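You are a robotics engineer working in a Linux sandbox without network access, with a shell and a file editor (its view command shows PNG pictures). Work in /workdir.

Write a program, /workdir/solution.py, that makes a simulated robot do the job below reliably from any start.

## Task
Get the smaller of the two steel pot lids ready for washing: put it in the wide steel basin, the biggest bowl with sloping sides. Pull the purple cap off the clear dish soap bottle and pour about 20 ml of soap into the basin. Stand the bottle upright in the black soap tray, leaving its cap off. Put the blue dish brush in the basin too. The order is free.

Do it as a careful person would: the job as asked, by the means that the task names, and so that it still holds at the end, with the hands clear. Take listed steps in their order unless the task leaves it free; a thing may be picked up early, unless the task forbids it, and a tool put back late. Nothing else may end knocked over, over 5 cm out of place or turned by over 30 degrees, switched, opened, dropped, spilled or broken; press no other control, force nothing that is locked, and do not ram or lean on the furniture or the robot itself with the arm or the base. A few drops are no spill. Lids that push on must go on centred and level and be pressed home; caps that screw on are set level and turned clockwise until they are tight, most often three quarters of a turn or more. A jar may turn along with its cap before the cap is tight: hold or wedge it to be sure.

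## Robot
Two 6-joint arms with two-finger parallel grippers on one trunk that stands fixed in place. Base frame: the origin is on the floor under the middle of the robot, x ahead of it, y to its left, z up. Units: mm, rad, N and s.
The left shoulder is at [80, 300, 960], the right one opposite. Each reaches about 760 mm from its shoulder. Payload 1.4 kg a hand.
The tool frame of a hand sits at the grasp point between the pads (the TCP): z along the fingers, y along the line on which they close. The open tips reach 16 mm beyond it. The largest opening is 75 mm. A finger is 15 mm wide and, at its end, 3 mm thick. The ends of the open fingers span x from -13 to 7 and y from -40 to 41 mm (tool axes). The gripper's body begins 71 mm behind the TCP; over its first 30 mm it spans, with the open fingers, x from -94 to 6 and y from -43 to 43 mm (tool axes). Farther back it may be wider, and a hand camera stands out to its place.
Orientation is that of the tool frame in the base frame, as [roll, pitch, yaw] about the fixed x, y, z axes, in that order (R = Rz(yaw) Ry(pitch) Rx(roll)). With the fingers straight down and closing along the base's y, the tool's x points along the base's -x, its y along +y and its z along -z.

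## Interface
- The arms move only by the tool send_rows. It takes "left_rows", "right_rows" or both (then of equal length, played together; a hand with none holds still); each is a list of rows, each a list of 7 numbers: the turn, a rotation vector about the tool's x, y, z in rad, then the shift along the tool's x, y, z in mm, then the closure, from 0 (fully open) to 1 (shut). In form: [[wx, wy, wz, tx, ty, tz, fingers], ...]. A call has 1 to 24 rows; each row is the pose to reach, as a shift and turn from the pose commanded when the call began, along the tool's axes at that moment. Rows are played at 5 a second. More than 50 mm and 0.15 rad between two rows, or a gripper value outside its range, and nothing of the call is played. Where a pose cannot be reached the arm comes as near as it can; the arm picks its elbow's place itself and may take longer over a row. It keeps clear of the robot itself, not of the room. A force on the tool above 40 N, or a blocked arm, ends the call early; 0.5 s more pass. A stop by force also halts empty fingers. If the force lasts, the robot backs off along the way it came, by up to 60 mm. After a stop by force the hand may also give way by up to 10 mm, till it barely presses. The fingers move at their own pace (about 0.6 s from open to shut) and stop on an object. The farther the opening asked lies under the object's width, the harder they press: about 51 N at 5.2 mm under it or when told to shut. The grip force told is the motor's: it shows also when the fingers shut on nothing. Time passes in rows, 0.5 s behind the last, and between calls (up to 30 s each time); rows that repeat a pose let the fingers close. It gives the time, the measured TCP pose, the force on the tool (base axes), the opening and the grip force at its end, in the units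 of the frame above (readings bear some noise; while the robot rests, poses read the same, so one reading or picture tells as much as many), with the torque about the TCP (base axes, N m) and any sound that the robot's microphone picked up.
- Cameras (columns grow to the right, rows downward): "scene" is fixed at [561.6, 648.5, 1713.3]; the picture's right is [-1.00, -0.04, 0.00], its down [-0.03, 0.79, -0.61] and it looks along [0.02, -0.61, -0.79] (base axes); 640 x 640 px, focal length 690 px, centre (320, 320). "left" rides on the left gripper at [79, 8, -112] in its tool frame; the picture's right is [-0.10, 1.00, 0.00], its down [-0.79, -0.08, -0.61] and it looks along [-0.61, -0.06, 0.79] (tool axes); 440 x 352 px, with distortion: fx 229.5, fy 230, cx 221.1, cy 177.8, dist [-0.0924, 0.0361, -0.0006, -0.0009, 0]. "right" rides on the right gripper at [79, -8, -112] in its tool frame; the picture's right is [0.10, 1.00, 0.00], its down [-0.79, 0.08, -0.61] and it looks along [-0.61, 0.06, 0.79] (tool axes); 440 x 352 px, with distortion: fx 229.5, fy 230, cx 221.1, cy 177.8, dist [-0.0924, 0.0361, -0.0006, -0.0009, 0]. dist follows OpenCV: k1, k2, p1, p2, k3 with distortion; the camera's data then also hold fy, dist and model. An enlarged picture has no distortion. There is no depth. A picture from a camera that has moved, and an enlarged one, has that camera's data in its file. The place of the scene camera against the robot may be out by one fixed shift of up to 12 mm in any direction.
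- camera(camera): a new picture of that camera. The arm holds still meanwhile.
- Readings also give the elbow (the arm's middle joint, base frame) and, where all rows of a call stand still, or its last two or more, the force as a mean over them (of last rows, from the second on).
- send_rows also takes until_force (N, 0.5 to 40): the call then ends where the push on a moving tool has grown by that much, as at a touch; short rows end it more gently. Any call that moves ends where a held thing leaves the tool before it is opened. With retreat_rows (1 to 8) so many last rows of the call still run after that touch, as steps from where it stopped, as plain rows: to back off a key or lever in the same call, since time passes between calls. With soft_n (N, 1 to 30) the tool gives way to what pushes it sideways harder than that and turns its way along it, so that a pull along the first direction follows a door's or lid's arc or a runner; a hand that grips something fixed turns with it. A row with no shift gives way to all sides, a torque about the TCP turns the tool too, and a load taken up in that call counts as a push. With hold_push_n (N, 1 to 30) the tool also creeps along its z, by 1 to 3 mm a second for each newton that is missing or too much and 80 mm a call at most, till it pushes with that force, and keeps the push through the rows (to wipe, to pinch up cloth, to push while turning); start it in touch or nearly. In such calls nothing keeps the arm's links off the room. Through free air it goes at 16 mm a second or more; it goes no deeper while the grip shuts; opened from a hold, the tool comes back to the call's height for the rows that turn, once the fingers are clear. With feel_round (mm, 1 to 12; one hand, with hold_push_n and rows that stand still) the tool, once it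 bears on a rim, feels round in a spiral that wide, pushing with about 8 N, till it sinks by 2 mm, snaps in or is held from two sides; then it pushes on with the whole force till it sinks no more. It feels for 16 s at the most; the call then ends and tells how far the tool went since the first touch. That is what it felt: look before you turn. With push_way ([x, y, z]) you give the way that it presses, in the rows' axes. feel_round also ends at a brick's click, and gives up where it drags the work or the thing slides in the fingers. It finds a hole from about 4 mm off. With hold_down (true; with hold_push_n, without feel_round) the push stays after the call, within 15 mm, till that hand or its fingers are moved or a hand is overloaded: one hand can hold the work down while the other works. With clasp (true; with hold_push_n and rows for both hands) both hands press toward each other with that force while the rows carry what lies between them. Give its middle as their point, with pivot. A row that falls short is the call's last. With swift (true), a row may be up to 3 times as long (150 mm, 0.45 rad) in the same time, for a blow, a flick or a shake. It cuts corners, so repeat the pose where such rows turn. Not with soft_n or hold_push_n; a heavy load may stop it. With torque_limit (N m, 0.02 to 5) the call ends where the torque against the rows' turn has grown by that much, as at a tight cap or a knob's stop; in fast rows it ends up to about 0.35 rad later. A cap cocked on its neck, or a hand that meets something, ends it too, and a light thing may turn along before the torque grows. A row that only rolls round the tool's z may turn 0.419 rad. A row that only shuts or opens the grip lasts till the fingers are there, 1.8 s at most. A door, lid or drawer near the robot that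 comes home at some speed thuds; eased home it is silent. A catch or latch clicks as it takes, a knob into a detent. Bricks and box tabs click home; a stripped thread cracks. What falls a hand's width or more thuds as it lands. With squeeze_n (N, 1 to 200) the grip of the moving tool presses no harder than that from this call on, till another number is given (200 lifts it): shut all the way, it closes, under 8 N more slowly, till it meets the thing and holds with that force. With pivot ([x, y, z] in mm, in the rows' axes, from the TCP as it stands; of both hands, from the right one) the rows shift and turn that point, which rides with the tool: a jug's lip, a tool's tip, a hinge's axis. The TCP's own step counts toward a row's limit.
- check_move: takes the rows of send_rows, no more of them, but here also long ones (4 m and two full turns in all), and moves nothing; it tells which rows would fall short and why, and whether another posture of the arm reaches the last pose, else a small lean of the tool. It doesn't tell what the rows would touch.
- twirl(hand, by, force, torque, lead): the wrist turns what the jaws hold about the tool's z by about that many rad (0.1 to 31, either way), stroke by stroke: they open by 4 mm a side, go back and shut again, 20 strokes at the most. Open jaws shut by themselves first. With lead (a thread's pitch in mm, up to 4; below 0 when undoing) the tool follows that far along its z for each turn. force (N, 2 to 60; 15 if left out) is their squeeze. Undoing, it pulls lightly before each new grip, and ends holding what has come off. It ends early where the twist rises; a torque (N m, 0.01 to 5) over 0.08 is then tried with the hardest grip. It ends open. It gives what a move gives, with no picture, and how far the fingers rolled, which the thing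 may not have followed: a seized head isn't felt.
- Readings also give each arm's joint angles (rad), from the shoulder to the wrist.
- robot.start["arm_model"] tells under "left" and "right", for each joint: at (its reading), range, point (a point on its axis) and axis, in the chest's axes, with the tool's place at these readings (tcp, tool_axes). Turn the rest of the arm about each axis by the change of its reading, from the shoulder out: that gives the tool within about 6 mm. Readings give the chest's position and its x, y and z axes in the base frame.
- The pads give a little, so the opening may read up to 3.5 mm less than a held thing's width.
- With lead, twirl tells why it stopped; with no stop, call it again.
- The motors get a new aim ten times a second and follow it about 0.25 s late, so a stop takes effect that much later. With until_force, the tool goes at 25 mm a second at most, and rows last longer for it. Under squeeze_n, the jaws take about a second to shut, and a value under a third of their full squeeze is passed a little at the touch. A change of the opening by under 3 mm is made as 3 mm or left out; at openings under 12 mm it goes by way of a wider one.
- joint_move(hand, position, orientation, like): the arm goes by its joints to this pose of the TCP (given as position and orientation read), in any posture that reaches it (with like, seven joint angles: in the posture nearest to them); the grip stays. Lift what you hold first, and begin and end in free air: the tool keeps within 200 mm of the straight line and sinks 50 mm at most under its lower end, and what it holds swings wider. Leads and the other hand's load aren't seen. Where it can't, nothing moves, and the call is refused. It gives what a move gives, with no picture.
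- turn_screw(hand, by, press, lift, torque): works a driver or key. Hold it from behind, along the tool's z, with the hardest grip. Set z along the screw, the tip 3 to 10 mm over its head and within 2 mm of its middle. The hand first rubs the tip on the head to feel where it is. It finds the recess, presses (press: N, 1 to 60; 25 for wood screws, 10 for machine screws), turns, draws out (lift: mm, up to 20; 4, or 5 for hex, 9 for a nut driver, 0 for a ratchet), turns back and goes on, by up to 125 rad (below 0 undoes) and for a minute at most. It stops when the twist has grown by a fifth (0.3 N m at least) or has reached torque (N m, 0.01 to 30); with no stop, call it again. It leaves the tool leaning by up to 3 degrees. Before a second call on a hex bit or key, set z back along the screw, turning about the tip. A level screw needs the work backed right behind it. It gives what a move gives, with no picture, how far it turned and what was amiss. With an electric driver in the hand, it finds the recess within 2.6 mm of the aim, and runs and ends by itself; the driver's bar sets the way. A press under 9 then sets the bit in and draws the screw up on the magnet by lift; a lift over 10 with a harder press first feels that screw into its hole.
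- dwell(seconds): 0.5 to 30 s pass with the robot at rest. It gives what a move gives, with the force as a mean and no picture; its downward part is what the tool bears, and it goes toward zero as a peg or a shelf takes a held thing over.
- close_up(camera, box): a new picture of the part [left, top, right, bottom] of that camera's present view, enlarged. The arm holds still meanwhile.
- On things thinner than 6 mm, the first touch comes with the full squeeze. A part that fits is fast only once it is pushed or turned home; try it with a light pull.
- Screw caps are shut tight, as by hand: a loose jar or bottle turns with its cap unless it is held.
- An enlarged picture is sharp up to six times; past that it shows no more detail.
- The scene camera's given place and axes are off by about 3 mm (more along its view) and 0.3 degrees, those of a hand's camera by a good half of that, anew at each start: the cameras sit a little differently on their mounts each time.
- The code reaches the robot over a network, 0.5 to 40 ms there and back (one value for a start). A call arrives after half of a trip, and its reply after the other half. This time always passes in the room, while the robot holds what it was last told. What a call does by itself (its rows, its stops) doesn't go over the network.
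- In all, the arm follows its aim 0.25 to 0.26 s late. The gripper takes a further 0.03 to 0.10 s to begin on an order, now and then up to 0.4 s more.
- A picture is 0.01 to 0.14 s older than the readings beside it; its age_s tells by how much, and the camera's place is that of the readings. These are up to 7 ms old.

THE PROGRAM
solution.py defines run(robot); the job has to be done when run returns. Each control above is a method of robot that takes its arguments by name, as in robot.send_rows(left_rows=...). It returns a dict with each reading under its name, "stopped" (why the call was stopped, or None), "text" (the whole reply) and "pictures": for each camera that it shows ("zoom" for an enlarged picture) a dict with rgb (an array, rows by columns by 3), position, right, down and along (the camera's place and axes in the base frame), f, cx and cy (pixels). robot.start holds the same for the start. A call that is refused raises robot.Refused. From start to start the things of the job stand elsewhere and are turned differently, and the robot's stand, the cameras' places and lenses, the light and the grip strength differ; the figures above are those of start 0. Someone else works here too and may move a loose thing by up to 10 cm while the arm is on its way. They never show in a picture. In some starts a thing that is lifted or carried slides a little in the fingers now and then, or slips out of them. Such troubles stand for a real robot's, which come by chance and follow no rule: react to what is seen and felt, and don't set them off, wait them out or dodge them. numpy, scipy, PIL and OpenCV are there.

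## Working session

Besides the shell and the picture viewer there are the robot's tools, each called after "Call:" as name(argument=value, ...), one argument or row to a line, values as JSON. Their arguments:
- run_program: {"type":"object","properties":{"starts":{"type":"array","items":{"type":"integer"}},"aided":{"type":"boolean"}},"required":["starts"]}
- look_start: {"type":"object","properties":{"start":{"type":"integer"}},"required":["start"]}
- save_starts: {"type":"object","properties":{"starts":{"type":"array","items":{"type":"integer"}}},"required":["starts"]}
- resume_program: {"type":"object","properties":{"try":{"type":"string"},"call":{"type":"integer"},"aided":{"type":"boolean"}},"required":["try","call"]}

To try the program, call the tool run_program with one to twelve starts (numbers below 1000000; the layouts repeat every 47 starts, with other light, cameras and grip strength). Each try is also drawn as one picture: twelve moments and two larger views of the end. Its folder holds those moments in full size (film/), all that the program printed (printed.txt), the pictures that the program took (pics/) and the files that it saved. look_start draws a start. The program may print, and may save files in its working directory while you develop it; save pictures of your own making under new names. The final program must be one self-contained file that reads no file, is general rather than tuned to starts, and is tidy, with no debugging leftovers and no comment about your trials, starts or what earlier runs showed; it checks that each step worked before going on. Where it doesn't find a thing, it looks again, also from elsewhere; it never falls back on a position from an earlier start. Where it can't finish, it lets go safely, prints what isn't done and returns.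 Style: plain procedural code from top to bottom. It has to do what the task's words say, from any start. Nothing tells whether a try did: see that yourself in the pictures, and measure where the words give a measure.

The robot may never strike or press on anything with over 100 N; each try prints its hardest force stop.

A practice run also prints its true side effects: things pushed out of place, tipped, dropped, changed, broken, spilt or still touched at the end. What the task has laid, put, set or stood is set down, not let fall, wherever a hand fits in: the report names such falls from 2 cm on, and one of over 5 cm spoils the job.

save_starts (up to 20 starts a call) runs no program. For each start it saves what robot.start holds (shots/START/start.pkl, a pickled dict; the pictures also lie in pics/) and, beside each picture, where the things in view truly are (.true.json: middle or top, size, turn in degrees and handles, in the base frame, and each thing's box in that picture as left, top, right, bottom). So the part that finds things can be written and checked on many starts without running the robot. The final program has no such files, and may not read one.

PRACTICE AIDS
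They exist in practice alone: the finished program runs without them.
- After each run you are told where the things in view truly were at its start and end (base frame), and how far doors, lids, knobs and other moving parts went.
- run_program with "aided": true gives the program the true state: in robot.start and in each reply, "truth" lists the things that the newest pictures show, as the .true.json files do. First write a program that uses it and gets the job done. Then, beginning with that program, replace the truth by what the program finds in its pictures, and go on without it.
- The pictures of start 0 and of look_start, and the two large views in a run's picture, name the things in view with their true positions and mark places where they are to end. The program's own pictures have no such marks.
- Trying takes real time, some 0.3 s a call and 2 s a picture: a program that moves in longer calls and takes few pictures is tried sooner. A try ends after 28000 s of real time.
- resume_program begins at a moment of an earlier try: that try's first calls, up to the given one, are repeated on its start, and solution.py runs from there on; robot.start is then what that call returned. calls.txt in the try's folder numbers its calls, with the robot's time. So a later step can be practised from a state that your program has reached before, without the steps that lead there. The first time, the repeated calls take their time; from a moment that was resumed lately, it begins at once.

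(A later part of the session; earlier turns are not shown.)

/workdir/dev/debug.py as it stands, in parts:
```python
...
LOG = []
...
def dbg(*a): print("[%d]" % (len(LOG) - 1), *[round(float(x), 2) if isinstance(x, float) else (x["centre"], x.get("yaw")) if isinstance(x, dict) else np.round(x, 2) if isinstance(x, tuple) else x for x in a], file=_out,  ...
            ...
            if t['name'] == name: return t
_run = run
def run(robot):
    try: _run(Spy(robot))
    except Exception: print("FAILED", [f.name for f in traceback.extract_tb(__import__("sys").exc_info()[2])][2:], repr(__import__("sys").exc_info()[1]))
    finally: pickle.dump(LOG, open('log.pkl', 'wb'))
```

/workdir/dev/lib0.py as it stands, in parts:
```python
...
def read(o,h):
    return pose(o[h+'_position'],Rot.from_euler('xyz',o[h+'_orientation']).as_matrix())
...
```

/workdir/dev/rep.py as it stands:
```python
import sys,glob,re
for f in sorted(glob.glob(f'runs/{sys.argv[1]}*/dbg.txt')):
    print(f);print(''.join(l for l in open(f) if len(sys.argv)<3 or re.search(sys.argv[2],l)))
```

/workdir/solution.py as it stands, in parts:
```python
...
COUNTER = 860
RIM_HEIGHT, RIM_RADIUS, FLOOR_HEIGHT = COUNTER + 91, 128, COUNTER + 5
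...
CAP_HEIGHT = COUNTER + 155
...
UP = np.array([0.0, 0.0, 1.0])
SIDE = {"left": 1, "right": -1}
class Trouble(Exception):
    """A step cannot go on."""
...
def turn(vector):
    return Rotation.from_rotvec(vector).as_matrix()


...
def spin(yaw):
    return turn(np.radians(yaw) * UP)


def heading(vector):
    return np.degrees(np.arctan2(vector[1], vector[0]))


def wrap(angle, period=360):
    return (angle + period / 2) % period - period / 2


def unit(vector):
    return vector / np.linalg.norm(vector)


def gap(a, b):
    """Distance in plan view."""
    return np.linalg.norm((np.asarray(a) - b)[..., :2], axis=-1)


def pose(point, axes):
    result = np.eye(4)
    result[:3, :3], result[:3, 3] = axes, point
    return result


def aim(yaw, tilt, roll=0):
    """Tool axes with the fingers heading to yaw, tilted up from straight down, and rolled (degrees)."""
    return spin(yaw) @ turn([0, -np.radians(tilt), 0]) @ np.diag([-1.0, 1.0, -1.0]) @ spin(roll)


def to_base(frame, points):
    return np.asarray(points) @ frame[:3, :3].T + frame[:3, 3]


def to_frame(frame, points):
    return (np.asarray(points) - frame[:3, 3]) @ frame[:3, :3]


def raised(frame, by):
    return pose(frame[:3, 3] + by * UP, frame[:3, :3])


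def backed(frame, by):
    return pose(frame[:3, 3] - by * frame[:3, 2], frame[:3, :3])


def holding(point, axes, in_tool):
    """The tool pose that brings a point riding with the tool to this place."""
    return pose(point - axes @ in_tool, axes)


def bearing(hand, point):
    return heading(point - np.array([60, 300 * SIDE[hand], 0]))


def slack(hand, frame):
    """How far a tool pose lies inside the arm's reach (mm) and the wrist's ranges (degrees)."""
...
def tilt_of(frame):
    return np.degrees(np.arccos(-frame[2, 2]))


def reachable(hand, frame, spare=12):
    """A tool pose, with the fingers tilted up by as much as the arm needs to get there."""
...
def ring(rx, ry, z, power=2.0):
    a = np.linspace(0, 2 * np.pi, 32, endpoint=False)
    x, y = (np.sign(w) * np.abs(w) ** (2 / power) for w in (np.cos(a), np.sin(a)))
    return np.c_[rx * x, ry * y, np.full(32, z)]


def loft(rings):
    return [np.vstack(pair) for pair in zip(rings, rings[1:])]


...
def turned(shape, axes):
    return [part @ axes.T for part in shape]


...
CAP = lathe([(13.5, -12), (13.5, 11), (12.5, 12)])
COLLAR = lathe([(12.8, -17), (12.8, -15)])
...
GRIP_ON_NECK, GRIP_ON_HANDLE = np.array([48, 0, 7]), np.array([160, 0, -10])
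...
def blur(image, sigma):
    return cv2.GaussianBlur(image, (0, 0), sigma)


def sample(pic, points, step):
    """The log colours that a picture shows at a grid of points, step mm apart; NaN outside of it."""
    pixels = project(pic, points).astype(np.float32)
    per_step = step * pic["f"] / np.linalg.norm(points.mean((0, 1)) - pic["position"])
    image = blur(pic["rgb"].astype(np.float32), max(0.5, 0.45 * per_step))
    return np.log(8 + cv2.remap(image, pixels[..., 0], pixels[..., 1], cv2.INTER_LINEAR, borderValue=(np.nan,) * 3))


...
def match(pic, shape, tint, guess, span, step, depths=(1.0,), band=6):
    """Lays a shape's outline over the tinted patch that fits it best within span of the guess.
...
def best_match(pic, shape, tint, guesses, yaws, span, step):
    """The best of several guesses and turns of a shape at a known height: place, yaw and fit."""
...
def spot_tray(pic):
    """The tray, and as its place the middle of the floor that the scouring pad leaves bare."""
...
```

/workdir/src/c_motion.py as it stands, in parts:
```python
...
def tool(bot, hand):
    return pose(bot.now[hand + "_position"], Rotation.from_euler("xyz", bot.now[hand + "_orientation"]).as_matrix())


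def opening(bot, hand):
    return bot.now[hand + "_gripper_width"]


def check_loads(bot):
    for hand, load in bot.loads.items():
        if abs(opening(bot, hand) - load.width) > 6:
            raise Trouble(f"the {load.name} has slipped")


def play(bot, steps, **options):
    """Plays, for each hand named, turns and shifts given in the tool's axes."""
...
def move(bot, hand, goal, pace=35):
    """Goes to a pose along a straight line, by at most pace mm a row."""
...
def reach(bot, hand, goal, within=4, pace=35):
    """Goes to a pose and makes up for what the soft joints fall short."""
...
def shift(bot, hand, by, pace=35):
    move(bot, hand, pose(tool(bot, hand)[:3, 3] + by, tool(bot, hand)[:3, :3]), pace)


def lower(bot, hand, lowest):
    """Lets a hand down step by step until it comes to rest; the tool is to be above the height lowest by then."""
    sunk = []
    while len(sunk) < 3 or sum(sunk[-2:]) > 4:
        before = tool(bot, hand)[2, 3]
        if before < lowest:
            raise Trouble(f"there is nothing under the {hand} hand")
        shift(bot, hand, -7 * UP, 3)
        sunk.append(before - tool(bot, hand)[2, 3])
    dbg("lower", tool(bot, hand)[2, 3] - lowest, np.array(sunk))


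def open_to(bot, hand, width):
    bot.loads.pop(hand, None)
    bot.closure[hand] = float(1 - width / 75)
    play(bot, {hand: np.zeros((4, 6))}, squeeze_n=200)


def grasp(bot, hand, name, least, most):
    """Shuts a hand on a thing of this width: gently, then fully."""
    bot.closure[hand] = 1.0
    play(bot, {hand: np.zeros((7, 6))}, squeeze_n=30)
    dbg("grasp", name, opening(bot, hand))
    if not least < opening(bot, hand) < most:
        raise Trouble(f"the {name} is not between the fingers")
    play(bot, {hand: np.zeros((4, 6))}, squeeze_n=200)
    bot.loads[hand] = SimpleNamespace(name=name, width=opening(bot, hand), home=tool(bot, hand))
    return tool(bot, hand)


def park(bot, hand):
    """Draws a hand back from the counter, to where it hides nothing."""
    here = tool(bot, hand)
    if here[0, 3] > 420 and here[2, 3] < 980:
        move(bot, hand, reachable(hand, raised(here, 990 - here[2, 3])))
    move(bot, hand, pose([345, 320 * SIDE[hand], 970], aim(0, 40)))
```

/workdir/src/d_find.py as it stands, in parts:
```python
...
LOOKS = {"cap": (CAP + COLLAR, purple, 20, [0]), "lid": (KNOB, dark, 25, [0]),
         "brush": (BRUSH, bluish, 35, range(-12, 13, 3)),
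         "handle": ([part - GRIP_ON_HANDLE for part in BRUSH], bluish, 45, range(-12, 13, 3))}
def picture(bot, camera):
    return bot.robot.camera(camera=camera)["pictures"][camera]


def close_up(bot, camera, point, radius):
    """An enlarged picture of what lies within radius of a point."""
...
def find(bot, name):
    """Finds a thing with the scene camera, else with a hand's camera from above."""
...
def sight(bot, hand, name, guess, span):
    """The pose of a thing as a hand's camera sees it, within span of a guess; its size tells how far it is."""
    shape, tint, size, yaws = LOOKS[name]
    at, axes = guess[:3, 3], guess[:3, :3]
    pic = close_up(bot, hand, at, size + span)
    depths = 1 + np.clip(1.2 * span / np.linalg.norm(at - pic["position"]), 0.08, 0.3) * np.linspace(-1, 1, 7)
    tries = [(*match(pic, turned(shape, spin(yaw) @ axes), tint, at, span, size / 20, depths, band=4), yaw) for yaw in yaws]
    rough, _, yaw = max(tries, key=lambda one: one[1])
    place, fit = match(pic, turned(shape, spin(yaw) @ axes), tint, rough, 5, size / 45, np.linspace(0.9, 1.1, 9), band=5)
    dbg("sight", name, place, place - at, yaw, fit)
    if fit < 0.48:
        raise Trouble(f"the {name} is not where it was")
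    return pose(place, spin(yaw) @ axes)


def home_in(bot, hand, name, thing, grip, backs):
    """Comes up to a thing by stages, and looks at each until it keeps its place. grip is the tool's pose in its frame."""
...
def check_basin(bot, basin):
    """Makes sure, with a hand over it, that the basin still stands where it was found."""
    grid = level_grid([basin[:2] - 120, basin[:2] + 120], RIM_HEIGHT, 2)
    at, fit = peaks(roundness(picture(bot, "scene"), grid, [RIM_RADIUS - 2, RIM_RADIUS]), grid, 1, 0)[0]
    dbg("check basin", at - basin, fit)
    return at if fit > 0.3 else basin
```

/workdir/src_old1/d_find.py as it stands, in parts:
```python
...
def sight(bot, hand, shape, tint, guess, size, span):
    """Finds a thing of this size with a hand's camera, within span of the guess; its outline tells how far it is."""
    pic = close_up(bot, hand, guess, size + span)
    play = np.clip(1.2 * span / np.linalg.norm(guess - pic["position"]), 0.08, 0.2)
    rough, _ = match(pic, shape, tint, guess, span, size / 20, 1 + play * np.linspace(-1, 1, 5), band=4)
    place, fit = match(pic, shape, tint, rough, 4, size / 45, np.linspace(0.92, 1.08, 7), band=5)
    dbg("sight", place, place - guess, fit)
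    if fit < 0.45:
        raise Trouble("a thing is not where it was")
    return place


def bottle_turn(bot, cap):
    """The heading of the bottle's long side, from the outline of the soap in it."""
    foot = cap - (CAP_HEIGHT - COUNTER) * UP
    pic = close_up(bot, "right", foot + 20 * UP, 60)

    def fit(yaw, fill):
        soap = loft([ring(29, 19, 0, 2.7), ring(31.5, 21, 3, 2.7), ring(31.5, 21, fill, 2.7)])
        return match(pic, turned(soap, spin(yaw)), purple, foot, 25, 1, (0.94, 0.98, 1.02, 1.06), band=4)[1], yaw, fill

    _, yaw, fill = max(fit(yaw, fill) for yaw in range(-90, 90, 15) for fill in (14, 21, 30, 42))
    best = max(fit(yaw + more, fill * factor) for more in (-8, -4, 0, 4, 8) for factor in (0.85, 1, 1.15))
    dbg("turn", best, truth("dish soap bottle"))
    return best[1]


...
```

View /workdir/view/a.png

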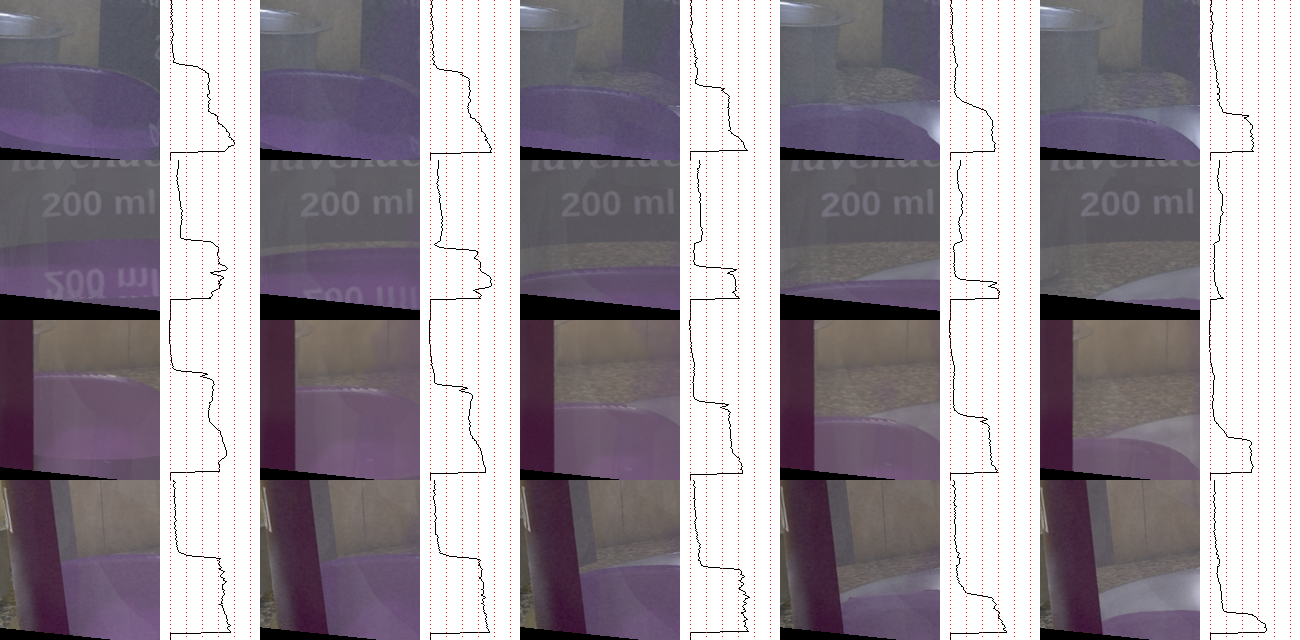

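```bash
cd /workdir; cp -r src src_old2
python3 - <<'E'
s=open('src/c_motion.py').read()
a=s.index('def lower')
s=s[:a]+'''def lower(bot, hand, lowest):
    """Lets a hand down step by step until it comes to rest; the tool is to be above the height lowest by then."""
    sunk = [0]
    while sum(sunk[-2:]) > 3.5 or (max(sunk) < 4 and len(sunk) < 6):
        before = tool(bot, hand)[2, 3]
        if before < lowest:
            raise Trouble(f"there is nothing under the {hand} hand")
        shift(bot, hand, -7 * UP, 3)
        sunk.append(before - tool(bot, hand)[2, 3])
    dbg("lower", tool(bot, hand)[2, 3] - lowest, np.array(sunk))


def park(bot, hand):
    """Draws a hand back from the counter, to where it hides nothing."""
    here = tool(bot, hand)
    if here[0, 3] > 420 and here[2, 3] < 980:
        move(bot, hand, reachable(hand, raised(backed(here, 20), 980 - here[2, 3])))
    move(bot, hand, pose([345, 320 * SIDE[hand], 970], aim(0, 40)))


def withdraw(bot, hand):
    move(bot, hand, backed(tool(bot, hand), 70), 15)
    park(bot, hand)


# ---------------------------------------------------------------- holding things

def open_to(bot, hand, width):
    bot.loads.pop(hand, None)
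    bot.closure[hand] = float(1 - width / 75)
    play(bot, {hand: np.zeros((4, 6))}, squeeze_n=200)


def grasp(bot, hand, name, thing, least, most):
    """Shuts a hand on a thing of this pose and width, first gently, then fully, and notes how it holds it."""
    bot.closure[hand] = 1.0
    play(bot, {hand: np.zeros((7, 6))}, squeeze_n=30)
    play(bot, {hand: np.zeros((4, 6))}, squeeze_n=200)
    dbg("grasp", name, opening(bot, hand))
    if not least < opening(bot, hand) < most:
        raise Trouble(f"the {name} is not between the fingers")
    here = tool(bot, hand)
    bot.loads[hand] = SimpleNamespace(name=name, width=opening(bot, hand), home=here, grip=np.linalg.inv(thing) @ here)
    return bot.loads[hand]


def holds(bot, hand, name):
    return hand in bot.loads and bot.loads[hand].name == name


def held(bot, hand):
    """The pose of what a hand holds."""
    return tool(bot, hand) @ np.linalg.inv(bot.loads[hand].grip)


def bringing(bot, hand, point, axes):
    """The tool pose that brings what a hand holds to this place and turn."""
    return reachable(hand, pose(point, axes) @ bot.loads[hand].grip)


def lift(bot, hand, away, height):
    """Lifts what a hand has gripped, and carries it a way across."""
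    home = bot.loads[hand].home
    move(bot, hand, reachable(hand, pose(home[:3, 3] + 0.2 * away + 60 * UP, home[:3, :3]), 3), 12)
    move(bot, hand, reachable(hand, pose(home[:3, 3] + away + height * UP, home[:3, :3]), 3), 20)


def set_down(bot, hand, goal, above):
    """Lets what a hand holds down from so far above a tool pose until it is borne, and lets go."""
    reach(bot, hand, reachable(hand, raised(goal, above)), 5, 12)
    lower(bot, hand, goal[2, 3] - 40)
    dbg("down", bot.loads[hand].name, truth(bot.loads[hand].name, bot))
    open_to(bot, hand, min(opening(bot, hand) + 26, 75))
    withdraw(bot, hand)


def put_back(bot, hand):
    """Sets what a hand holds down at its home, however low it may hang in the fingers."""
    home = bot.loads[hand].home
    if gap(tool(bot, hand)[:3, 3], home[:3, 3]) > 40:
        move(bot, hand, reachable(hand, raised(home, 140)), 20)
    set_down(bot, hand, home, min(75, max(tool(bot, hand)[2, 3] - home[2, 3], 10)))


def recover(bot):
    """After a mishap: puts back what has slid in the fingers, and takes empty hands out of the way."""
    slid = [hand for hand, load in bot.loads.items() if abs(opening(bot, hand) - load.width) > 6]
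    for hand in slid:
        bot.loads[hand].width = opening(bot, hand)
        if opening(bot, hand) < 4:
            del bot.loads[hand]
    if "left" in bot.loads and holds(bot, "right", bot.loads["left"].name):
        del bot.loads["left"]
    for hand in SIDE:
        if hand not in bot.loads and tool(bot, hand)[0, 3] > 375:
            open_to(bot, hand, min(opening(bot, hand) + 30, 75))
            withdraw(bot, hand)
    for hand in set(slid) & set(bot.loads):
        put_back(bot, hand)
'''
s=s.replace('''    for hand, load in bot.loads.items():
        if abs(opening(bot, hand) - load.width) > 6:''','''    for hand, load in bot.loads.items():
        if abs(opening(bot, hand) - load.width) > 6:''')
open('src/c_motion.py','w').write(s)

s=open('src/d_find.py').read()
s=s.replace('if fit < 0.48:','if fit < 0.45:')
s+='''

def lies_in_basin(bot, name, thing):
    """Whether the scene camera shows a thing about where it was to be laid."""
    shape, tint, size, _ = LOOKS[name]
    pic = close_up(bot, "scene", thing[:3, 3], 220)
    tries = [match(pic, turned(shape, spin(yaw) @ thing[:3, :3]), tint, thing[:3, 3], 45, size / 20, band=4)
             for yaw in range(-30, 31, 10)]
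    dbg("lies", name, max(tries, key=lambda one: one[1])[0] - thing[:3, 3], max(fit for _, fit in tries), truth(name))
    return max(fit for _, fit in tries) > 0.5
'''
open('src/d_find.py','w').write(s)
E
cat > src/e_bottle.py <<'E'


# ---------------------------------------------------------------- the bottle

# The bottle's frame lies in the middle of its cap, with z up and x away from the hand that holds it.
HAND_ON_BOTTLE = pose([-7, 0, -58], aim(0, 72))
HAND_ON_CAP = holding(np.zeros(3), aim(0, 48), np.array([2, 0, 4]))
MOUTH, BOTTLE_BASE = 9 * UP, COUNTER - CAP_HEIGHT
ML_PER_MM, ML_PER_DEGREE, DOSE = 2.1, 3.4, 20


def bottle_turn(bot, cap):
    """The heading of the bottle's long side, from the outline of the soap in it."""
    foot = cap + BOTTLE_BASE * UP
    pic = close_up(bot, "right", foot + 20 * UP, 60)

    def fit(yaw, fill):
        soap = loft([ring(29, 19, 0, 2.7), ring(31.5, 21, 3, 2.7), ring(31.5, 21, fill, 2.7)])
        return match(pic, turned(soap, spin(yaw)), purple, foot, 25, 1, (0.94, 0.98, 1.02, 1.06), band=4)[1], yaw, fill

    _, yaw, fill = max(fit(yaw, fill) for yaw in range(-90, 90, 15) for fill in (14, 21, 30, 42))
    best = max(fit(yaw + more, fill * factor) for more in (-8, -4, 0, 4, 8) for factor in (0.85, 1, 1.15))
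    dbg("turn", best, truth("bottle"))
    return best[1]


def take_bottle(bot):
    """Grips the bottle under its shoulder with the right hand, and lifts it clear of the basin."""
    basin, cap = find(bot, "basin").at, pose(find(bot, "cap").at, spin(5))
    open_to(bot, "right", 75)
    cap = home_in(bot, "right", "cap", cap, pose([-79, 0, -56], aim(0, 45)), (100,))[:3, 3]
    yaw = wrap(bottle_turn(bot, cap) - 10, 90) + 10
    cap = home_in(bot, "right", "cap", pose(cap, spin(np.clip(yaw, -22, 40))), HAND_ON_BOTTLE, (85, 40))
    reach(bot, "right", reachable("right", cap @ HAND_ON_BOTTLE, 3), 3, 12)
    grasp(bot, "right", "bottle", cap, 37, 66)
    seen = best_match(picture(bot, "scene"), CAP + COLLAR, purple, [np.r_[cap[:2, 3], CAP_HEIGHT]], [0], 30, 1.2)
    bot.offset["right"] = (cap[:3, 3] - seen.at) * (seen.fit > 0.5)
    dbg("offset", bot.offset["right"], seen.fit)
    lift(bot, "right", 20 * unit((cap[:3, 3] - basin) * [1, 1, 0]) + [-50, 0, 0], 125)


def bottle_view(bot, bottle, depth, top, bottom, half_width):
    """The right hand's view of a bottle, laid onto an upright plane through it: heights and log colours."""
    y, z = np.meshgrid(np.arange(-half_width, half_width, 0.5), np.arange(top, bottom, -0.25))
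    points = to_base(bottle, np.dstack([np.full(y.shape, depth), y, z]))
    return z[:, 0], sample(close_up(bot, "right", points.mean((0, 1)), 40), points, 0.25)


def flattest(strength, width):
    """The row of an image with the strongest level run of this many columns, and how strong that is."""
    runs = np.median(np.lib.stride_tricks.sliding_window_view(np.nan_to_num(strength), width, axis=1), -1).max(1)
    return runs.argmax(), runs.max()


def collar_height(bot, bottle):
    """Where the dark collar of the bottle's neck is seen in the bottle's frame; None if it is not."""
    z, colour = bottle_view(bot, bottle, -13, 0, -36, 16)
    shade = cv2.blur(colour.mean(-1), (1, 4))
    row, strength = flattest(np.minimum(shade[:-24], shade[24:]) - shade[12:-12], 24)
    dbg("collar", z[row + 12], strength)
    return z[row + 12] if strength > 0.2 else None


def pull_cap(bot):
    """The left hand pulls the cap off the bottle, which the right hand holds in front of the trunk."""
    if not holds(bot, "right", "bottle"):
        take_bottle(bot)
        move(bot, "right", bringing(bot, "right", [445, -55, 1130], spin(45)))
    reach(bot, "right", bringing(bot, "right", [441, -13, 1048], spin(80)), 6)
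    open_to(bot, "left", 44)
    cap = home_in(bot, "left", "cap", pose(held(bot, "right")[:3, 3], spin(-80)), HAND_ON_CAP, (100, 40))
    reach(bot, "left", cap @ HAND_ON_CAP, 2.5, 12)
    load = grasp(bot, "left", "bottle", cap, 22, 30)
    apart = tool(bot, "left")[2, 3] - tool(bot, "right")[2, 3] + 45
    for _ in range(6):
        if tool(bot, "left")[2, 3] - tool(bot, "right")[2, 3] < apart:
            play(bot, {hand: [[0, 0, 0, *(SIDE[hand] * by * UP @ tool(bot, hand)[:3, :3])] for by in (5, 10, 15)] for hand in SIDE})
            dbg("pull", tool(bot, "left")[2, 3] - tool(bot, "right")[2, 3] - apart + 45, opening(bot, "left"), opening(bot, "right"))
    if tool(bot, "left")[2, 3] - tool(bot, "right")[2, 3] < apart:
        raise Trouble("the cap does not come off")
    load.name, load.home = "cap", None
    move(bot, "left", backed(tool(bot, "left"), 60))
    park(bot, "left")
    if collar_height(bot, held(bot, "right")) is None:
        raise Trouble("the bottle's neck is not to be seen")


def put_cap_down(bot):
    """Stands the cap on the counter to the left of the basin, as far from the lid as may be."""
    basin, lid = find(bot, "basin").at, find(bot, "lid").at
    spots = [np.array([basin[0] - 60, basin[1] + aside, COUNTER + 12]) for aside in (175, 460)]
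    spot = max(spots, key=lambda at: abs(bearing("left", at) - bearing("left", lid)))
    goal = bot.loads["left"].home = bringing(bot, "left", spot, spin(bearing("left", spot)))
    move(bot, "left", raised(backed(goal, 100), 60))
    set_down(bot, "left", goal, 35)


def soap_left(bot):
    """The soap in the upright bottle in ml, from how far its level lies under the collar; None if that is not seen."""
    bottle, broadside = held(bot, "right"), bot.loads["right"].width > 52
    collar = collar_height(bot, bottle)
    z, colour = bottle_view(bot, bottle, 20 if broadside else 30, -108, -165, 26)
    tint = cv2.blur((colour[..., 0] + colour[..., 2]) / 2 - colour[..., 1], (1, 4))
    row, strength = flattest(tint[8:] - tint[:-8], 36)
    dbg("level", z[row + 4], strength)
    if collar is not None and strength > 0.07:
        return ML_PER_MM * (z[row + 4] - collar - 16 - BOTTLE_BASE + 3)


def pouring(bot, basin, roll, back):
    """The right hand's pose, level and rolled, that holds the bottle's mouth over the basin; back in the hand's heading."""
    yaw = bearing("right", basin) - 12
    in_tool = to_frame(bot.loads["right"].grip, MOUTH)
    for short in range(0, 100, 3):
        mouth = basin + bot.offset["right"] * [1, 1, 0] + spin(yaw) @ [0, -25, 75] - spin(yaw + 12) @ [short, 0, 0]
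        if slack("right", holding(mouth, aim(yaw, 90, -105), in_tool)) > 8:
            return holding(mouth + spin(yaw) @ back, aim(yaw, 90, -roll), in_tool)
    raise Trouble("the basin is beyond the right arm's reach")


def hold_upright(bot, basin):
    """Holds the bottle upright, high beside the basin."""
    yaw = bearing("right", basin) - 12
    place = pouring(bot, basin, 90, [-100, -10, 125])[:3, 3]
    reach(bot, "right", bringing(bot, "right", place, spin(yaw)), 4, 25)


def tip_bottle(bot, basin, roll):
    """Tips the bottle over the basin until the flow has died down, and rights it again. Returns the basin's place."""
    for _ in range(3):
        move(bot, "right", pouring(bot, basin, 60, [-25, -15, 60]), 25)
        reach(bot, "right", pouring(bot, basin, 78, [0, 0, 22]), 5, 15)
        before, basin = basin, check_basin(bot, basin)
        if gap(before, basin) < 12:
            break
    play(bot, {"right": [[0, 0, -np.radians(roll - 78) * min(k / 4, 1), 0, 0, 0] for k in range(1, 9)]}, pivot=[-44, 0, 0])
    bot.now = bot.robot.dwell(seconds=6)
    dbg("tipped", roll, float(np.degrees(np.arccos(held(bot, "right")[2, 2]))), truth("bottle", bot))
    move(bot, "right", pouring(bot, basin, 60, [-25, -15, 60]))
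    hold_upright(bot, basin)
    return basin


def pour(bot):
    """Tips the bottle a little farther each time, until the level in it has fallen by the dose."""
    basin = find(bot, "basin").at
    move(bot, "right", raised(tool(bot, "right"), max(1085 - tool(bot, "right")[2, 3], 0)))
    hold_upright(bot, basin)
    bot.now = bot.robot.dwell(seconds=10)
    soap = bot.soap = bot.soap or SimpleNamespace(full=soap_left(bot), roll=0, poured=0)
    dbg("full", soap.full)
    while soap.poured < DOSE - 2.5:
        if soap.roll > 111:
            raise Trouble(f"only {soap.poured:.0f} ml of soap come out")
        if soap.full is None:
            roll = 104.5  # where the label hides the level: the tilt that gives about the dose
        elif soap.roll:
            roll = soap.roll + np.clip((DOSE - soap.poured) / ML_PER_DEGREE, 1, 4)
        else:
            roll = 99 - max(soap.full - 55, 0) / 4
        basin = tip_bottle(bot, basin, roll)
        bot.now = bot.robot.dwell(seconds=12)
        left = soap_left(bot)
        soap.roll, soap.poured = roll, DOSE if None in (soap.full, left) else soap.full - left
        dbg("poured", soap.poured)


def stand_bottle(bot):
    """Stands the bottle on the tray's bare floor, beside the pad."""
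    move(bot, "right", bringing(bot, "right", [370, -150, 1120], spin(20)))
    tray = find(bot, "tray")
    for _ in range(3):
        goal = bringing(bot, "right", tray.at + bot.offset["right"] - BOTTLE_BASE * UP, spin(tray.yaw + 35))
        reach(bot, "right", raised(goal, 90), 8, 25)
        before, tray = tray, max(spot_tray(picture(bot, "scene")), SimpleNamespace(at=tray.at, yaw=tray.yaw, fit=0.4), key=lambda one: one.fit)
        dbg("tray again", tray.at - before.at, tray.yaw - before.yaw, tray.fit)
        if gap(before.at, tray.at) < 15:
            break
    reach(bot, "right", raised(goal, 50), 4, 20)
    reach(bot, "right", raised(goal, 22), 4, 12)
    lower(bot, "right", goal[2, 3] - 25)
    bottle = held(bot, "right")
    dbg("down", "bottle", truth("bottle", bot))
    open_to(bot, "right", 75)
    move(bot, "right", backed(tool(bot, "right"), 60), 15)
    stands = collar_height(bot, bottle) is not None
    park(bot, "right")
    if not stands:
        raise Trouble("the bottle does not stand")
E
cat > src/f_lid.py <<'E'


# ---------------------------------------------------------------- the lid

KNOB_IN_HAND = np.array([-4, 0, 4])
TIPS_ON_DOME = holding(np.array([-62, 0, -38]), aim(0, 45), np.array([7, 0, 16]))
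FLATTEST = 60  # with the fingers any flatter on the knob, the hand's camera would touch the counter


def lid_in_basin(basin):
    """The knob's pose in the basin: a little short of the middle, so that the hand's camera stays outside the rim."""
    ahead = spin(bearing("left", basin))
    return pose(np.r_[basin[:2], FLOOR_HEIGHT + 62] - ahead @ [10, 0, 0], ahead @ turn([0, np.radians(7), 0]))


def drag_lid(bot, knob):
    """Draws the lid nearer with the fingertips on the foot of its dome."""
    knob = home_in(bot, "left", "lid", knob, raised(TIPS_ON_DOME, 30), (100, 45, 5))
    touch = reachable("left", knob @ TIPS_ON_DOME, 5)
    dbg("drag tilt", tilt_of(touch))
    if tilt_of(touch) > FLATTEST - 3:
        raise Trouble("the lid is beyond the left arm's reach")
    open_to(bot, "left", 0)
    reach(bot, "left", reachable("left", raised(touch, 18), 2), 4, 12)
    lower(bot, "left", touch[2, 3] - 30)
    dbg("touch", tilt_of(tool(bot, "left")), tool(bot, "left")[:3, 3] - touch[:3, 3], truth("lid", bot))
    shift(bot, "left", -100 * knob[:3, 0], 4.5)
    dbg("drag", tilt_of(tool(bot, "left")), tool(bot, "left")[:3, 3] - touch[:3, 3], truth("lid", bot))
    shift(bot, "left", 60 * UP, 15)
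    park(bot, "left")


def take_lid(bot, basin):
    """Grips the lid by its knob with the left hand, and lifts it."""
    for _ in range(4):
        open_to(bot, "left", 75)
        seen = find(bot, "lid").at
        knob = pose(seen, spin(bearing("left", seen)))
        if slack("left", knob @ holding(np.zeros(3), aim(0, FLATTEST - 4), KNOB_IN_HAND)) > 12:
            break
        drag_lid(bot, knob)
    else:
        raise Trouble("the lid does not come nearer")
    tilt = min(max(tilt_of(reachable("left", knob @ holding(np.zeros(3), aim(0, 45), KNOB_IN_HAND))) + 3,
                   tilt_of(reachable("left", lid_in_basin(basin) @ pose(np.zeros(3), aim(0, 47)))) + 6), FLATTEST)
    grip = holding(np.zeros(3), aim(0, tilt), KNOB_IN_HAND)
    knob = home_in(bot, "left", "lid", knob, grip, (120, 70))
    if gap(knob[:3, 3], seen) > 40:
        raise Trouble("the lid has been moved")
    knob = home_in(bot, "left", "lid", knob, grip, (30, 0))
    grasp(bot, "left", "lid", knob, 33, 43)
    bot.offset["left"] = np.clip(knob[:3, 3] - seen, -12, 12)
    lift(bot, "left", -30 * knob[:3, 0], 125)


def lay_in_basin(bot, basin, laid, above):
    """Sets down what the left hand holds at the pose that laid gives for the basin's place, and checks that it is there."""
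    load = bot.loads["left"]
    for _ in range(3):
        thing = laid(basin)
        level = spin(heading(thing[:3, 0]))
        reach(bot, "left", bringing(bot, "left", thing[:3, 3] + bot.offset["left"] + [-10, 0, 110], level), 7, 25)
        before, basin = basin, check_basin(bot, basin)
        if gap(before, basin) < 8:
            break
    load.home = pose(thing[:3, 3] + bot.offset["left"], thing[:3, :3]) @ load.grip
    set_down(bot, "left", load.home, above)
    if not lies_in_basin(bot, load.name, thing):
        raise Trouble(f"the {load.name} is not to be seen in the basin")


def lid_to_basin(bot):
    basin = find(bot, "basin").at
    if not holds(bot, "left", "lid"):
        take_lid(bot, basin)
    lay_in_basin(bot, basin, lid_in_basin, 18)
E
cat > src/g_brush.py <<'E'


# ---------------------------------------------------------------- the brush

BRUSH_IN_HAND = np.array([-4, 0, 1])
BRUSH_PITCH = 21


def brush_in_basin(basin):
    """The head lies on the far side of the lid, and the handle passes the knob and rests on the near rim."""
    yaw = bearing("left", basin)
    return pose(np.r_[basin[:2], FLOOR_HEIGHT + 38] + spin(yaw) @ [48, 28, 0],
                spin(yaw + 180) @ turn([0, -np.radians(BRUSH_PITCH), 0]))


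def take_brush(bot):
    """Grips the brush by its neck with the right hand, and lifts it."""
    seen = find(bot, "brush")
    brush = pose(seen.at, spin(seen.yaw))
    yaw = 180 * (abs(wrap(seen.yaw)) > 90)
    tilt = tilt_of(reachable("right", brush @ pose(GRIP_ON_NECK, aim(yaw, 43)))) + 2
    open_to(bot, "right", 62)
    brush = home_in(bot, "right", "brush", brush, holding(GRIP_ON_NECK, aim(yaw, tilt), BRUSH_IN_HAND), (130, 75, 35, 0))
    grasp(bot, "right", "brush", brush, 10, 28)
    lift(bot, "right", np.array([-45, 0, 0]), 145)


def pass_brush(bot, basin):
    """The left hand takes the brush over by its handle, so that the head points away from it."""
    over_rim = to_base(raised(brush_in_basin(basin), 28), GRIP_ON_HANDLE)
    tilt = tilt_of(reachable("left", pose(over_rim, aim(bearing("left", basin), 35)))) + BRUSH_PITCH
    grip = holding(np.zeros(3), aim(180, min(tilt, 64)), BRUSH_IN_HAND)
    for place, yaw in (([470, -140, 1015], 45), ([430, -105, 995], 85), ([430, -105, 945], 90)):
        move(bot, "right", bringing(bot, "right", place, spin(yaw)), 25)
    open_to(bot, "left", 65)
    handle = home_in(bot, "left", "handle", held(bot, "right") @ pose(GRIP_ON_HANDLE, np.eye(3)), grip, (110, 70, 30))
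    reach(bot, "left", handle @ grip, 3, 12)
    load = grasp(bot, "left", "brush", handle @ pose(-GRIP_ON_HANDLE, np.eye(3)), 17, 32)
    load.home = brush_in_basin(basin) @ load.grip
    open_to(bot, "right", 70)
    withdraw(bot, "right")
    shift(bot, "left", 65 * UP, 20)


def brush_to_basin(bot):
    basin = find(bot, "basin").at
    if not holds(bot, "left", "brush"):
        if not holds(bot, "right", "brush"):
            take_brush(bot)
        pass_brush(bot, basin)
    lay_in_basin(bot, basin, brush_in_basin, 28)
E
cat > src/h_run.py <<'E'


# ---------------------------------------------------------------- the job

def attempt(bot, step):
    """Runs a step, and after a mishap takes it up again. Returns whether it worked."""
    for tries in range(5):
        try:
            if tries:
                recover(bot)
            step(bot)
            return True
        except (Trouble, bot.robot.Refused) as trouble:
            print(f"{step.__name__}: {trouble}")
            dbg("TROUBLE", step.__name__, trouble)
    return False


def let_go(bot):
    recover(bot)
    for hand in list(bot.loads):
        put_back(bot, hand)
    for hand in SIDE:
        park(bot, hand)


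def run(robot):
    bot = SimpleNamespace(robot=robot, now=robot.start, closure={hand: 0.0 for hand in SIDE}, loads={}, soap=None,
                          offset={hand: np.zeros(3) for hand in SIDE})
    bot.first = {hand: tool(bot, hand) for hand in SIDE}
    attempt(bot, let_go)
    for steps in ([pull_cap, put_cap_down, pour, stand_bottle], [lid_to_basin], [brush_to_basin]):
        while steps and attempt(bot, steps[0]):
            steps.pop(0)
        if steps:
            print("Not done:", ", ".join(step.__name__.replace("_", " ") for step in steps))
            attempt(bot, let_go)
E
python3 - <<'E'
s=open('/workdir/dev/debug.py').read()
a=s.index('def dbg'); b=s.index('_run = run')
s=s[:a]+'''def dbg(*a): print("[%d]" % (len(LOG) - 1), *[round(float(x), 2) if isinstance(x, (float, np.floating)) else (x["centre"], x.get("yaw"), x.get("tilt")) if isinstance(x, dict) else np.round(x, 2) if isinstance(x, tuple) else x for x in a], file=_out, flush=True)
def truth(name, bot=None):
    name = {"lid": "small steel lid", "bottle": "dish soap bottle", "brush": "dish brush", "cap": "bottle cap", "basin": "steel basin"}.get(name, name)
    if bot is not None and 'truth' in LOG[0]: bot.robot.camera(camera="scene")
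    for e in LOG[::-1]:
        for t in e.get('truth', []):
            if t['name'] == name: return t
'''+s[b:]
s=s.replace('repr(__import__("sys").exc_info()[1]))','repr(__import__("sys").exc_info()[1]), traceback.extract_tb(__import__("sys").exc_info()[2])[-1].line)')
open('/workdir/dev/debug.py','w').write(s)
E
cat > dev/mk.sh <<'E'
#!/bin/sh
# development build with the recorder; extra files may override run()
cd /workdir; cat src/[a-h]_*.py "$@" dev/debug.py > solution.py; python3 -m py_compile solution.py
E
dev/mk.sh; python3 -m pyflakes solution.py 2>/dev/null | head
```

```text
(no output)
```

Call:
run_program(
  starts=[0,13],
  aided=true,
)

```text
start 0: the program did not end by itself; ended at 337 s after 221 calls; force stops 0; side effects: none; picture: runs/029_start0/film.png
truly, at the start (base frame, mm): small steel lid middle [653.0, 311.0, 887.0], turned -163.0 degrees; steel basin middle [690.0, 60.0, 905.0], turned -180.0 degrees; dish soap bottle middle [650.0, -120.0, 942.0], turned 180.0 degrees; black soap tray top [670.0, -320.0, 863.0], turned 180.0 degrees; dish brush middle [670.0, -180.0, 880.0], turned -180.0 degrees; soap tray middle [675.0, -319.0, 877.0], turned 180.0 degrees; scouring pad middle [696.0, -329.0, 870.0]; bottle cap middle [650.0, -120.0, 1015.0], turned 180.0 degrees
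truly, at the end (base frame, mm): small steel lid middle [696.0, 69.0, 895.0], turned 171.0 degrees; steel basin middle [700.0, 68.0, 905.0], turned 177.0 degrees; dish soap bottle middle [619.0, -334.0, 945.0], turned -148.0 degrees; black soap tray top [670.0, -320.0, 863.0], turned -180.0 degrees; dish brush middle [681.0, 112.0, 933.0], turned -25.0 degrees; teaspoon middle [895.0, -75.0, 867.0], turned 174.0 degrees; teaspoon middle [900.0, -120.0, 867.0], turned -170.0 degrees; top drawer middle [829.0, -195.0, 724.0], slid to -0.0 (shut 0.0, open 515.0); soap tray middle [675.0, -319.0, 877.0], turned -180.0 degrees; scouring pad middle [696.0, -329.0, 870.0]; small steel bowl middle [890.0, -225.0, 880.0], turned -180.0 degrees
truly, parts that move: top drawer slides from 0 (shut) to 515 (open) mm: -0 at the start, -0 to -0 on the way, -0 at the end; second drawer slides from 0 (shut) to 515 (open) mm: 0 at the start, 0 to 0 on the way, 0 at the end
brush_to_basin: the brush is not to be seen in the basin

start 13: the program ran to its end; ended at 528 s after 386 calls; force stops 0; side effects: none; picture: runs/029_start13/film.png
truly, at the start (base frame, mm): small steel lid middle [810.0, 334.0, 887.0], turned -105.0 degrees; steel basin middle [740.0, 60.0, 905.0], turned -180.0 degrees; dish soap bottle middle [700.0, -120.0, 942.0], turned 180.0 degrees; black soap tray top [720.0, -320.0, 863.0], turned 180.0 degrees; dish brush middle [720.0, -180.0, 880.0], turned -180.0 degrees; soap tray middle [725.0, -319.0, 877.0], turned 180.0 degrees; scouring pad middle [746.0, -329.0, 870.0]; bottle cap middle [700.0, -120.0, 1015.0], turned 180.0 degrees
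truly, at the end (base frame, mm): small steel lid middle [769.0, 56.0, 895.0], turned -120.0 degrees; steel basin middle [771.0, 58.0, 905.0], turned -170.0 degrees; dish soap bottle middle [666.0, -337.0, 945.0], turned -151.0 degrees; black soap tray top [720.0, -320.0, 863.0], turned -180.0 degrees; dish brush middle [728.0, -173.0, 880.0], turned -176.0 degrees; soap tray middle [725.0, -319.0, 877.0], turned -180.0 degrees; scouring pad middle [746.0, -329.0, 870.0]
truly, parts that move: top drawer slides from 0 (shut) to 515 (open) mm: -0 at the start, -0 to -0 on the way, -0 at the end; second drawer slides from 0 (shut) to 515 (open) mm: 0 at the start, 0 to 0 on the way, 0 at the end; right low cupboard door turns from 0 (shut) to 108 (open) degrees: 0 at the start, 0 to 0 on the way, 0 at the end
lid_to_basin: the lid is not where it was
brush_to_basin: the left hand does not get to its place
brush_to_basin: the left hand does not get to its place
brush_to_basin: the left hand does not get to its place
brush_to_basin: the handle is not where it was
brush_to_basin: the left hand does not get to its place
Not done: brush to basin
```

```bash
cd /workdir; python3 dev/rep.py 029 '^(?!.*sight)' | cut -c1-200
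```

```text
runs/029_start0/dbg.txt
[9] find basin [692.  56. 951.] 0 0.88
[10] find cap [ 651.2 -125.4 1015. ] 0 0.92
[14] turn [ 0.8  7.  21. ] ([650.0, -120.0, 942.0], 180.0, 0)
[22] grasp bottle 41.4
[23] offset [6.3 5.7 4. ] 0.77
[37] short left 2.68
[39] grasp bottle 25.8
[40] pull 0.8 25.5 41.2
[41] pull 2.1 25.5 41.2
[42] pull 55.0 25.5 41.2
[45] collar -15.5 2.01
[46] find basin [692.  56. 951.] 0 0.87
[47] find lid [652.5 308.8 908. ] 0 0.68
[57] lower 43.83 [0.  1.2 5.9 7.2 8.5 5.2 2.8 0.3]
[58] down cap ([648.0, 526.0, 873.0], -6.0, 3)
[63] find basin [692.  56. 951.] 0 0.87
[68] collar -15.75 2.05
[69] level -136.75 0.18
[69] full 44.1
[72] check basin [-2.  6.  0.] 0.71
[75] tipped 99.0 98.73 ([753.0, -42.0, 1048.0], -140.0, 98)
[79] collar -15.75 1.99
[80] level -140.25 0.19
[80] poured 7.35
[84] check basin [0. 0. 0.] 0.64
[87] tipped 102.72 102.2 ([752.0, -34.0, 1051.0], -139.0, 102)
[94] collar -15.75 1.95
[95] level -144.5 0.17
[95] poured 16.27
[98] check basin [0. 0. 0.] 0.65
[101] tipped 103.82 103.28 ([752.0, -34.0, 1053.0], -139.0, 103)
[105] collar -15.75 1.97
[106] level -146.75 0.21
[106] poured 21.0
[108] find tray [ 615.1 -337.2  863. ] 0.0 0.6
[110] tray again [-1.5 -1.3  0. ] -2.0 0.52
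[119] lower 21.5 [0.  8.9 6.2 6.2 5.4 0.2 0. ]
[120] down bottle ([612.0, -338.0, 947.0], -148.0, 5)
[123] collar -25.75 1.4
[126] find basin [692.  56. 951.] 0 0.88
[128] find lid [652.4 308.8 908. ] 0 0.68
[139] grasp lid 40.3
[144] check basin [0. 4. 0.] 0.68
[150] lower 32.62 [ 0.   5.9 12.7  4.9  1.3  1.7]
[151] down lid ([689.0, 58.0, 896.0], 175.0, 5)
[156] lies lid [ 5.5  3.8 -2. ] 0.76 ([689.0, 59.0, 895.0], 175.0, 4)
[157] find basin [694.  56. 951.] 0 0.84
[158] find brush [ 574.4 -187.2  885. ] 2.0 0.95
[178] grasp brush 15.7
[197] grasp brush 24.1
[204] check basin [0. 0. 0.] 0.68
[211] lower 44.77 [ 0.  15.3  3.8  4.   0.5  0.6]
[212] down brush ([665.0, 100.0, 939.0], -24.0, 21)
[216] lies brush [ 5.5  3.4 -1.2] 0.37 ([665.0, 106.0, 933.0], -20.0, 26)
[216] TROUBLE brush_to_basin the brush is not to be seen in the basin
[217] find basin [690.  60. 951.] 0 0.77
[218] find brush [757.9  58.4 885. ] -184.0 0.83

runs/029_start13/dbg.txt
[9] find basin [740.  58. 951.] 0 0.88
[10] find cap [ 700.7 -126.4 1015. ] 0 0.93
[14] turn [ 0.8  4.  21. ] ([700.0, -120.0, 942.0], 180.0, 0)
[21] grasp bottle 41.3
[22] offset [7.9 1.5 1. ] 0.78
[37] grasp bottle 25.6
[38] pull 1.2 25.3 41.3
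[39] pull 3.8 25.3 41.0
[40] pull 71.8 25.3 41.0
[43] collar -15.0 2.03
[44] find basin [740.  58. 951.] 0 0.9
[45] find lid [809.6 330.7 908. ] 0 0.8
[55] lower 37.22 [ 0.  -1.2  8.1  5.4  7.8  7.2  6.4  0.6  0.3]
[56] down cap ([691.0, 531.0, 874.0], -6.0, 9)
[61] find basin [740.  58. 951.] 0 0.9
[66] collar -14.5 1.98
[67] level -138.5 0.19
[67] full 37.8
[70] check basin [0. 0. 0.] 0.79
[73] tipped 99.0 98.4 ([770.0, -46.0, 1052.0], -147.0, 98)
[78] short right 6.11
[80] collar -14.75 1.96
[81] level -141.0 0.19
[81] poured 4.73
[85] check basin [0. 0. 0.] 0.78
[88] tipped 103.0 102.14 ([770.0, -46.0, 1052.0], -148.0, 102)
[93] short right 5.36
[95] collar -14.5 1.93
[96] level -146.75 0.17
[96] poured 17.33
[100] check basin [0. 0. 0.] 0.79
[103] tipped 104.0 103.17 ([769.0, -44.0, 1051.0], -147.0, 103)
[107] collar -14.75 1.93
[108] level -151.0 0.2
[108] poured 25.73
[110] find tray [ 660.8 -334.9  863. ] -2.0 0.76
[112] tray again [0.8 0.2 0. ] 0.0 0.73
[123] lower 24.1 [0.  5.6 7.2 6.2 2.  0.5]
[124] down bottle ([665.0, -337.0, 945.0], -151.0, 1)
[127] collar -15.5 1.53
[130] find basin [740.  58. 951.] 0 0.9
[132] find lid [809.5 330.7 908. ] 0 0.8
[142] TROUBLE lid_to_basin the lid is not where it was
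[146] find basin [740.  58. 951.] 0 0.9
[148] find lid [809.5 330.6 908. ] 0 0.79
[167] drag tilt 52.0
[178] lower 30.58 [0.  3.3 3.5 2.2 2.2 3.6 0.4 0.2]
[179] touch 55.41 [8.2 0.1 0.6] ([816.0, 334.0, 887.0], -105.0, 0)
[181] drag 55.92 [-85.   -3.3  -8.2] ([769.0, 335.0, 887.0], -108.0, 0)
[186] find lid [769.4 331.5 908. ] 0 0.77
[200] drag tilt 45.0
[208] lower 32.32 [0.  1.  8.8 6.9 0.6 0.2]
[209] touch 47.73 [9.4 1.7 2.3] ([773.0, 335.0, 887.0], -108.0, 0)
[211] drag 49.39 [-80.6  -2.3  -0.9] ([689.0, 333.0, 887.0], -110.0, 0)
[216] find lid [683.3 331.4 908. ] 0 0.61
[227] grasp lid 40.3
[232] check basin [2. 0. 0.] 0.64
[236] short left 5.29
[241] lower 47.25 [ 0.  -2.7  1.8  3.5 -0.6  3.7]
[242] down lid ([728.0, 56.0, 913.0], -132.0, 8)
[247] lies lid [-3.6  2.3 -3.8] 0.64 ([732.0, 58.0, 895.0], -133.0, 3)
[248] find basin [734.  58. 951.] 0 0.84
[249] find brush [ 622.4 -186.5  885. ] 2.0 0.93
[265] grasp brush 16.3
[279] short left 18.56
[281] OUT OF REACH left [ 437.8  -62.  1046.7] 35.48 26.5
[282] OUT OF REACH left [ 437.8  -62.  1046.7] 35.48 26.5
[283] OUT OF REACH left [ 437.8  -62.  1046.7] 35.48 26.51
[284] OUT OF REACH left [ 437.8  -62.  1046.7] 35.48 26.41
[284] short left 26.41
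[284] TROUBLE brush_to_basin the left hand does not get to its place
[288] find basin [734.  58. 951.] 0 0.83
[300] short left 15.38
[302] OUT OF REACH left [ 435.3  -90.6 1043.2] 33.12 54.91
[303] OUT OF REACH left [ 435.3  -90.6 1043.2] 33.12 54.83
[304] OUT OF REACH left [ 435.3  -90.6 1043.2] 33.12 54.88
[305] OUT OF REACH left [ 435.3  -90.6 1043.2] 33.12 54.73
[305] short left 54.73
[305] TROUBLE brush_to_basin the left hand does not get to its place
[309] find basin [734.  58. 951.] 0 0.83
[321] short left 16.52
[323] OUT OF REACH left [ 437.6  -72.2 1044.9] 36.48 35.98
[324] OUT OF REACH left [ 437.6  -72.2 1044.9] 36.48 36.11
[325] OUT OF REACH left [ 437.6  -72.2 1044.9] 36.48 36.03
[326] OUT OF REACH left [ 437.6  -72.2 1044.9] 36.48 36.05
[326] short left 36.05
[326] TROUBLE brush_to_basin the left hand does not get to its place
[330] find basin [734.  58. 951.] 0 0.83
[341] OUT OF REACH left [ 435.5  -52.1 1064.1] 34.75 24.3
[342] OUT OF REACH left [ 435.5  -52.1 1064.1] 34.75 24.17
[342] short left 24.17
[343] TROUBLE brush_to_basin the handle is not where it was
[347] find basin [734.  58. 951.] 0 0.83
[358] OUT OF REACH left [ 435.   -59.  1063.9] 35.16 29.01
[359] OUT OF REACH left [ 435.   -59.  1063.9] 35.16 28.98
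[359] short left 28.98
[359] TROUBLE brush_to_basin the left hand does not get to its place
[379] lower 40.7 [0.  8.4 8.2 8.5 6.8 8.5 3.7 6.5 5.1 5.7 4.2 3.1 3.3 0.1]
[380] down brush ([727.0, -173.0, 885.0], -177.0, 5)
```

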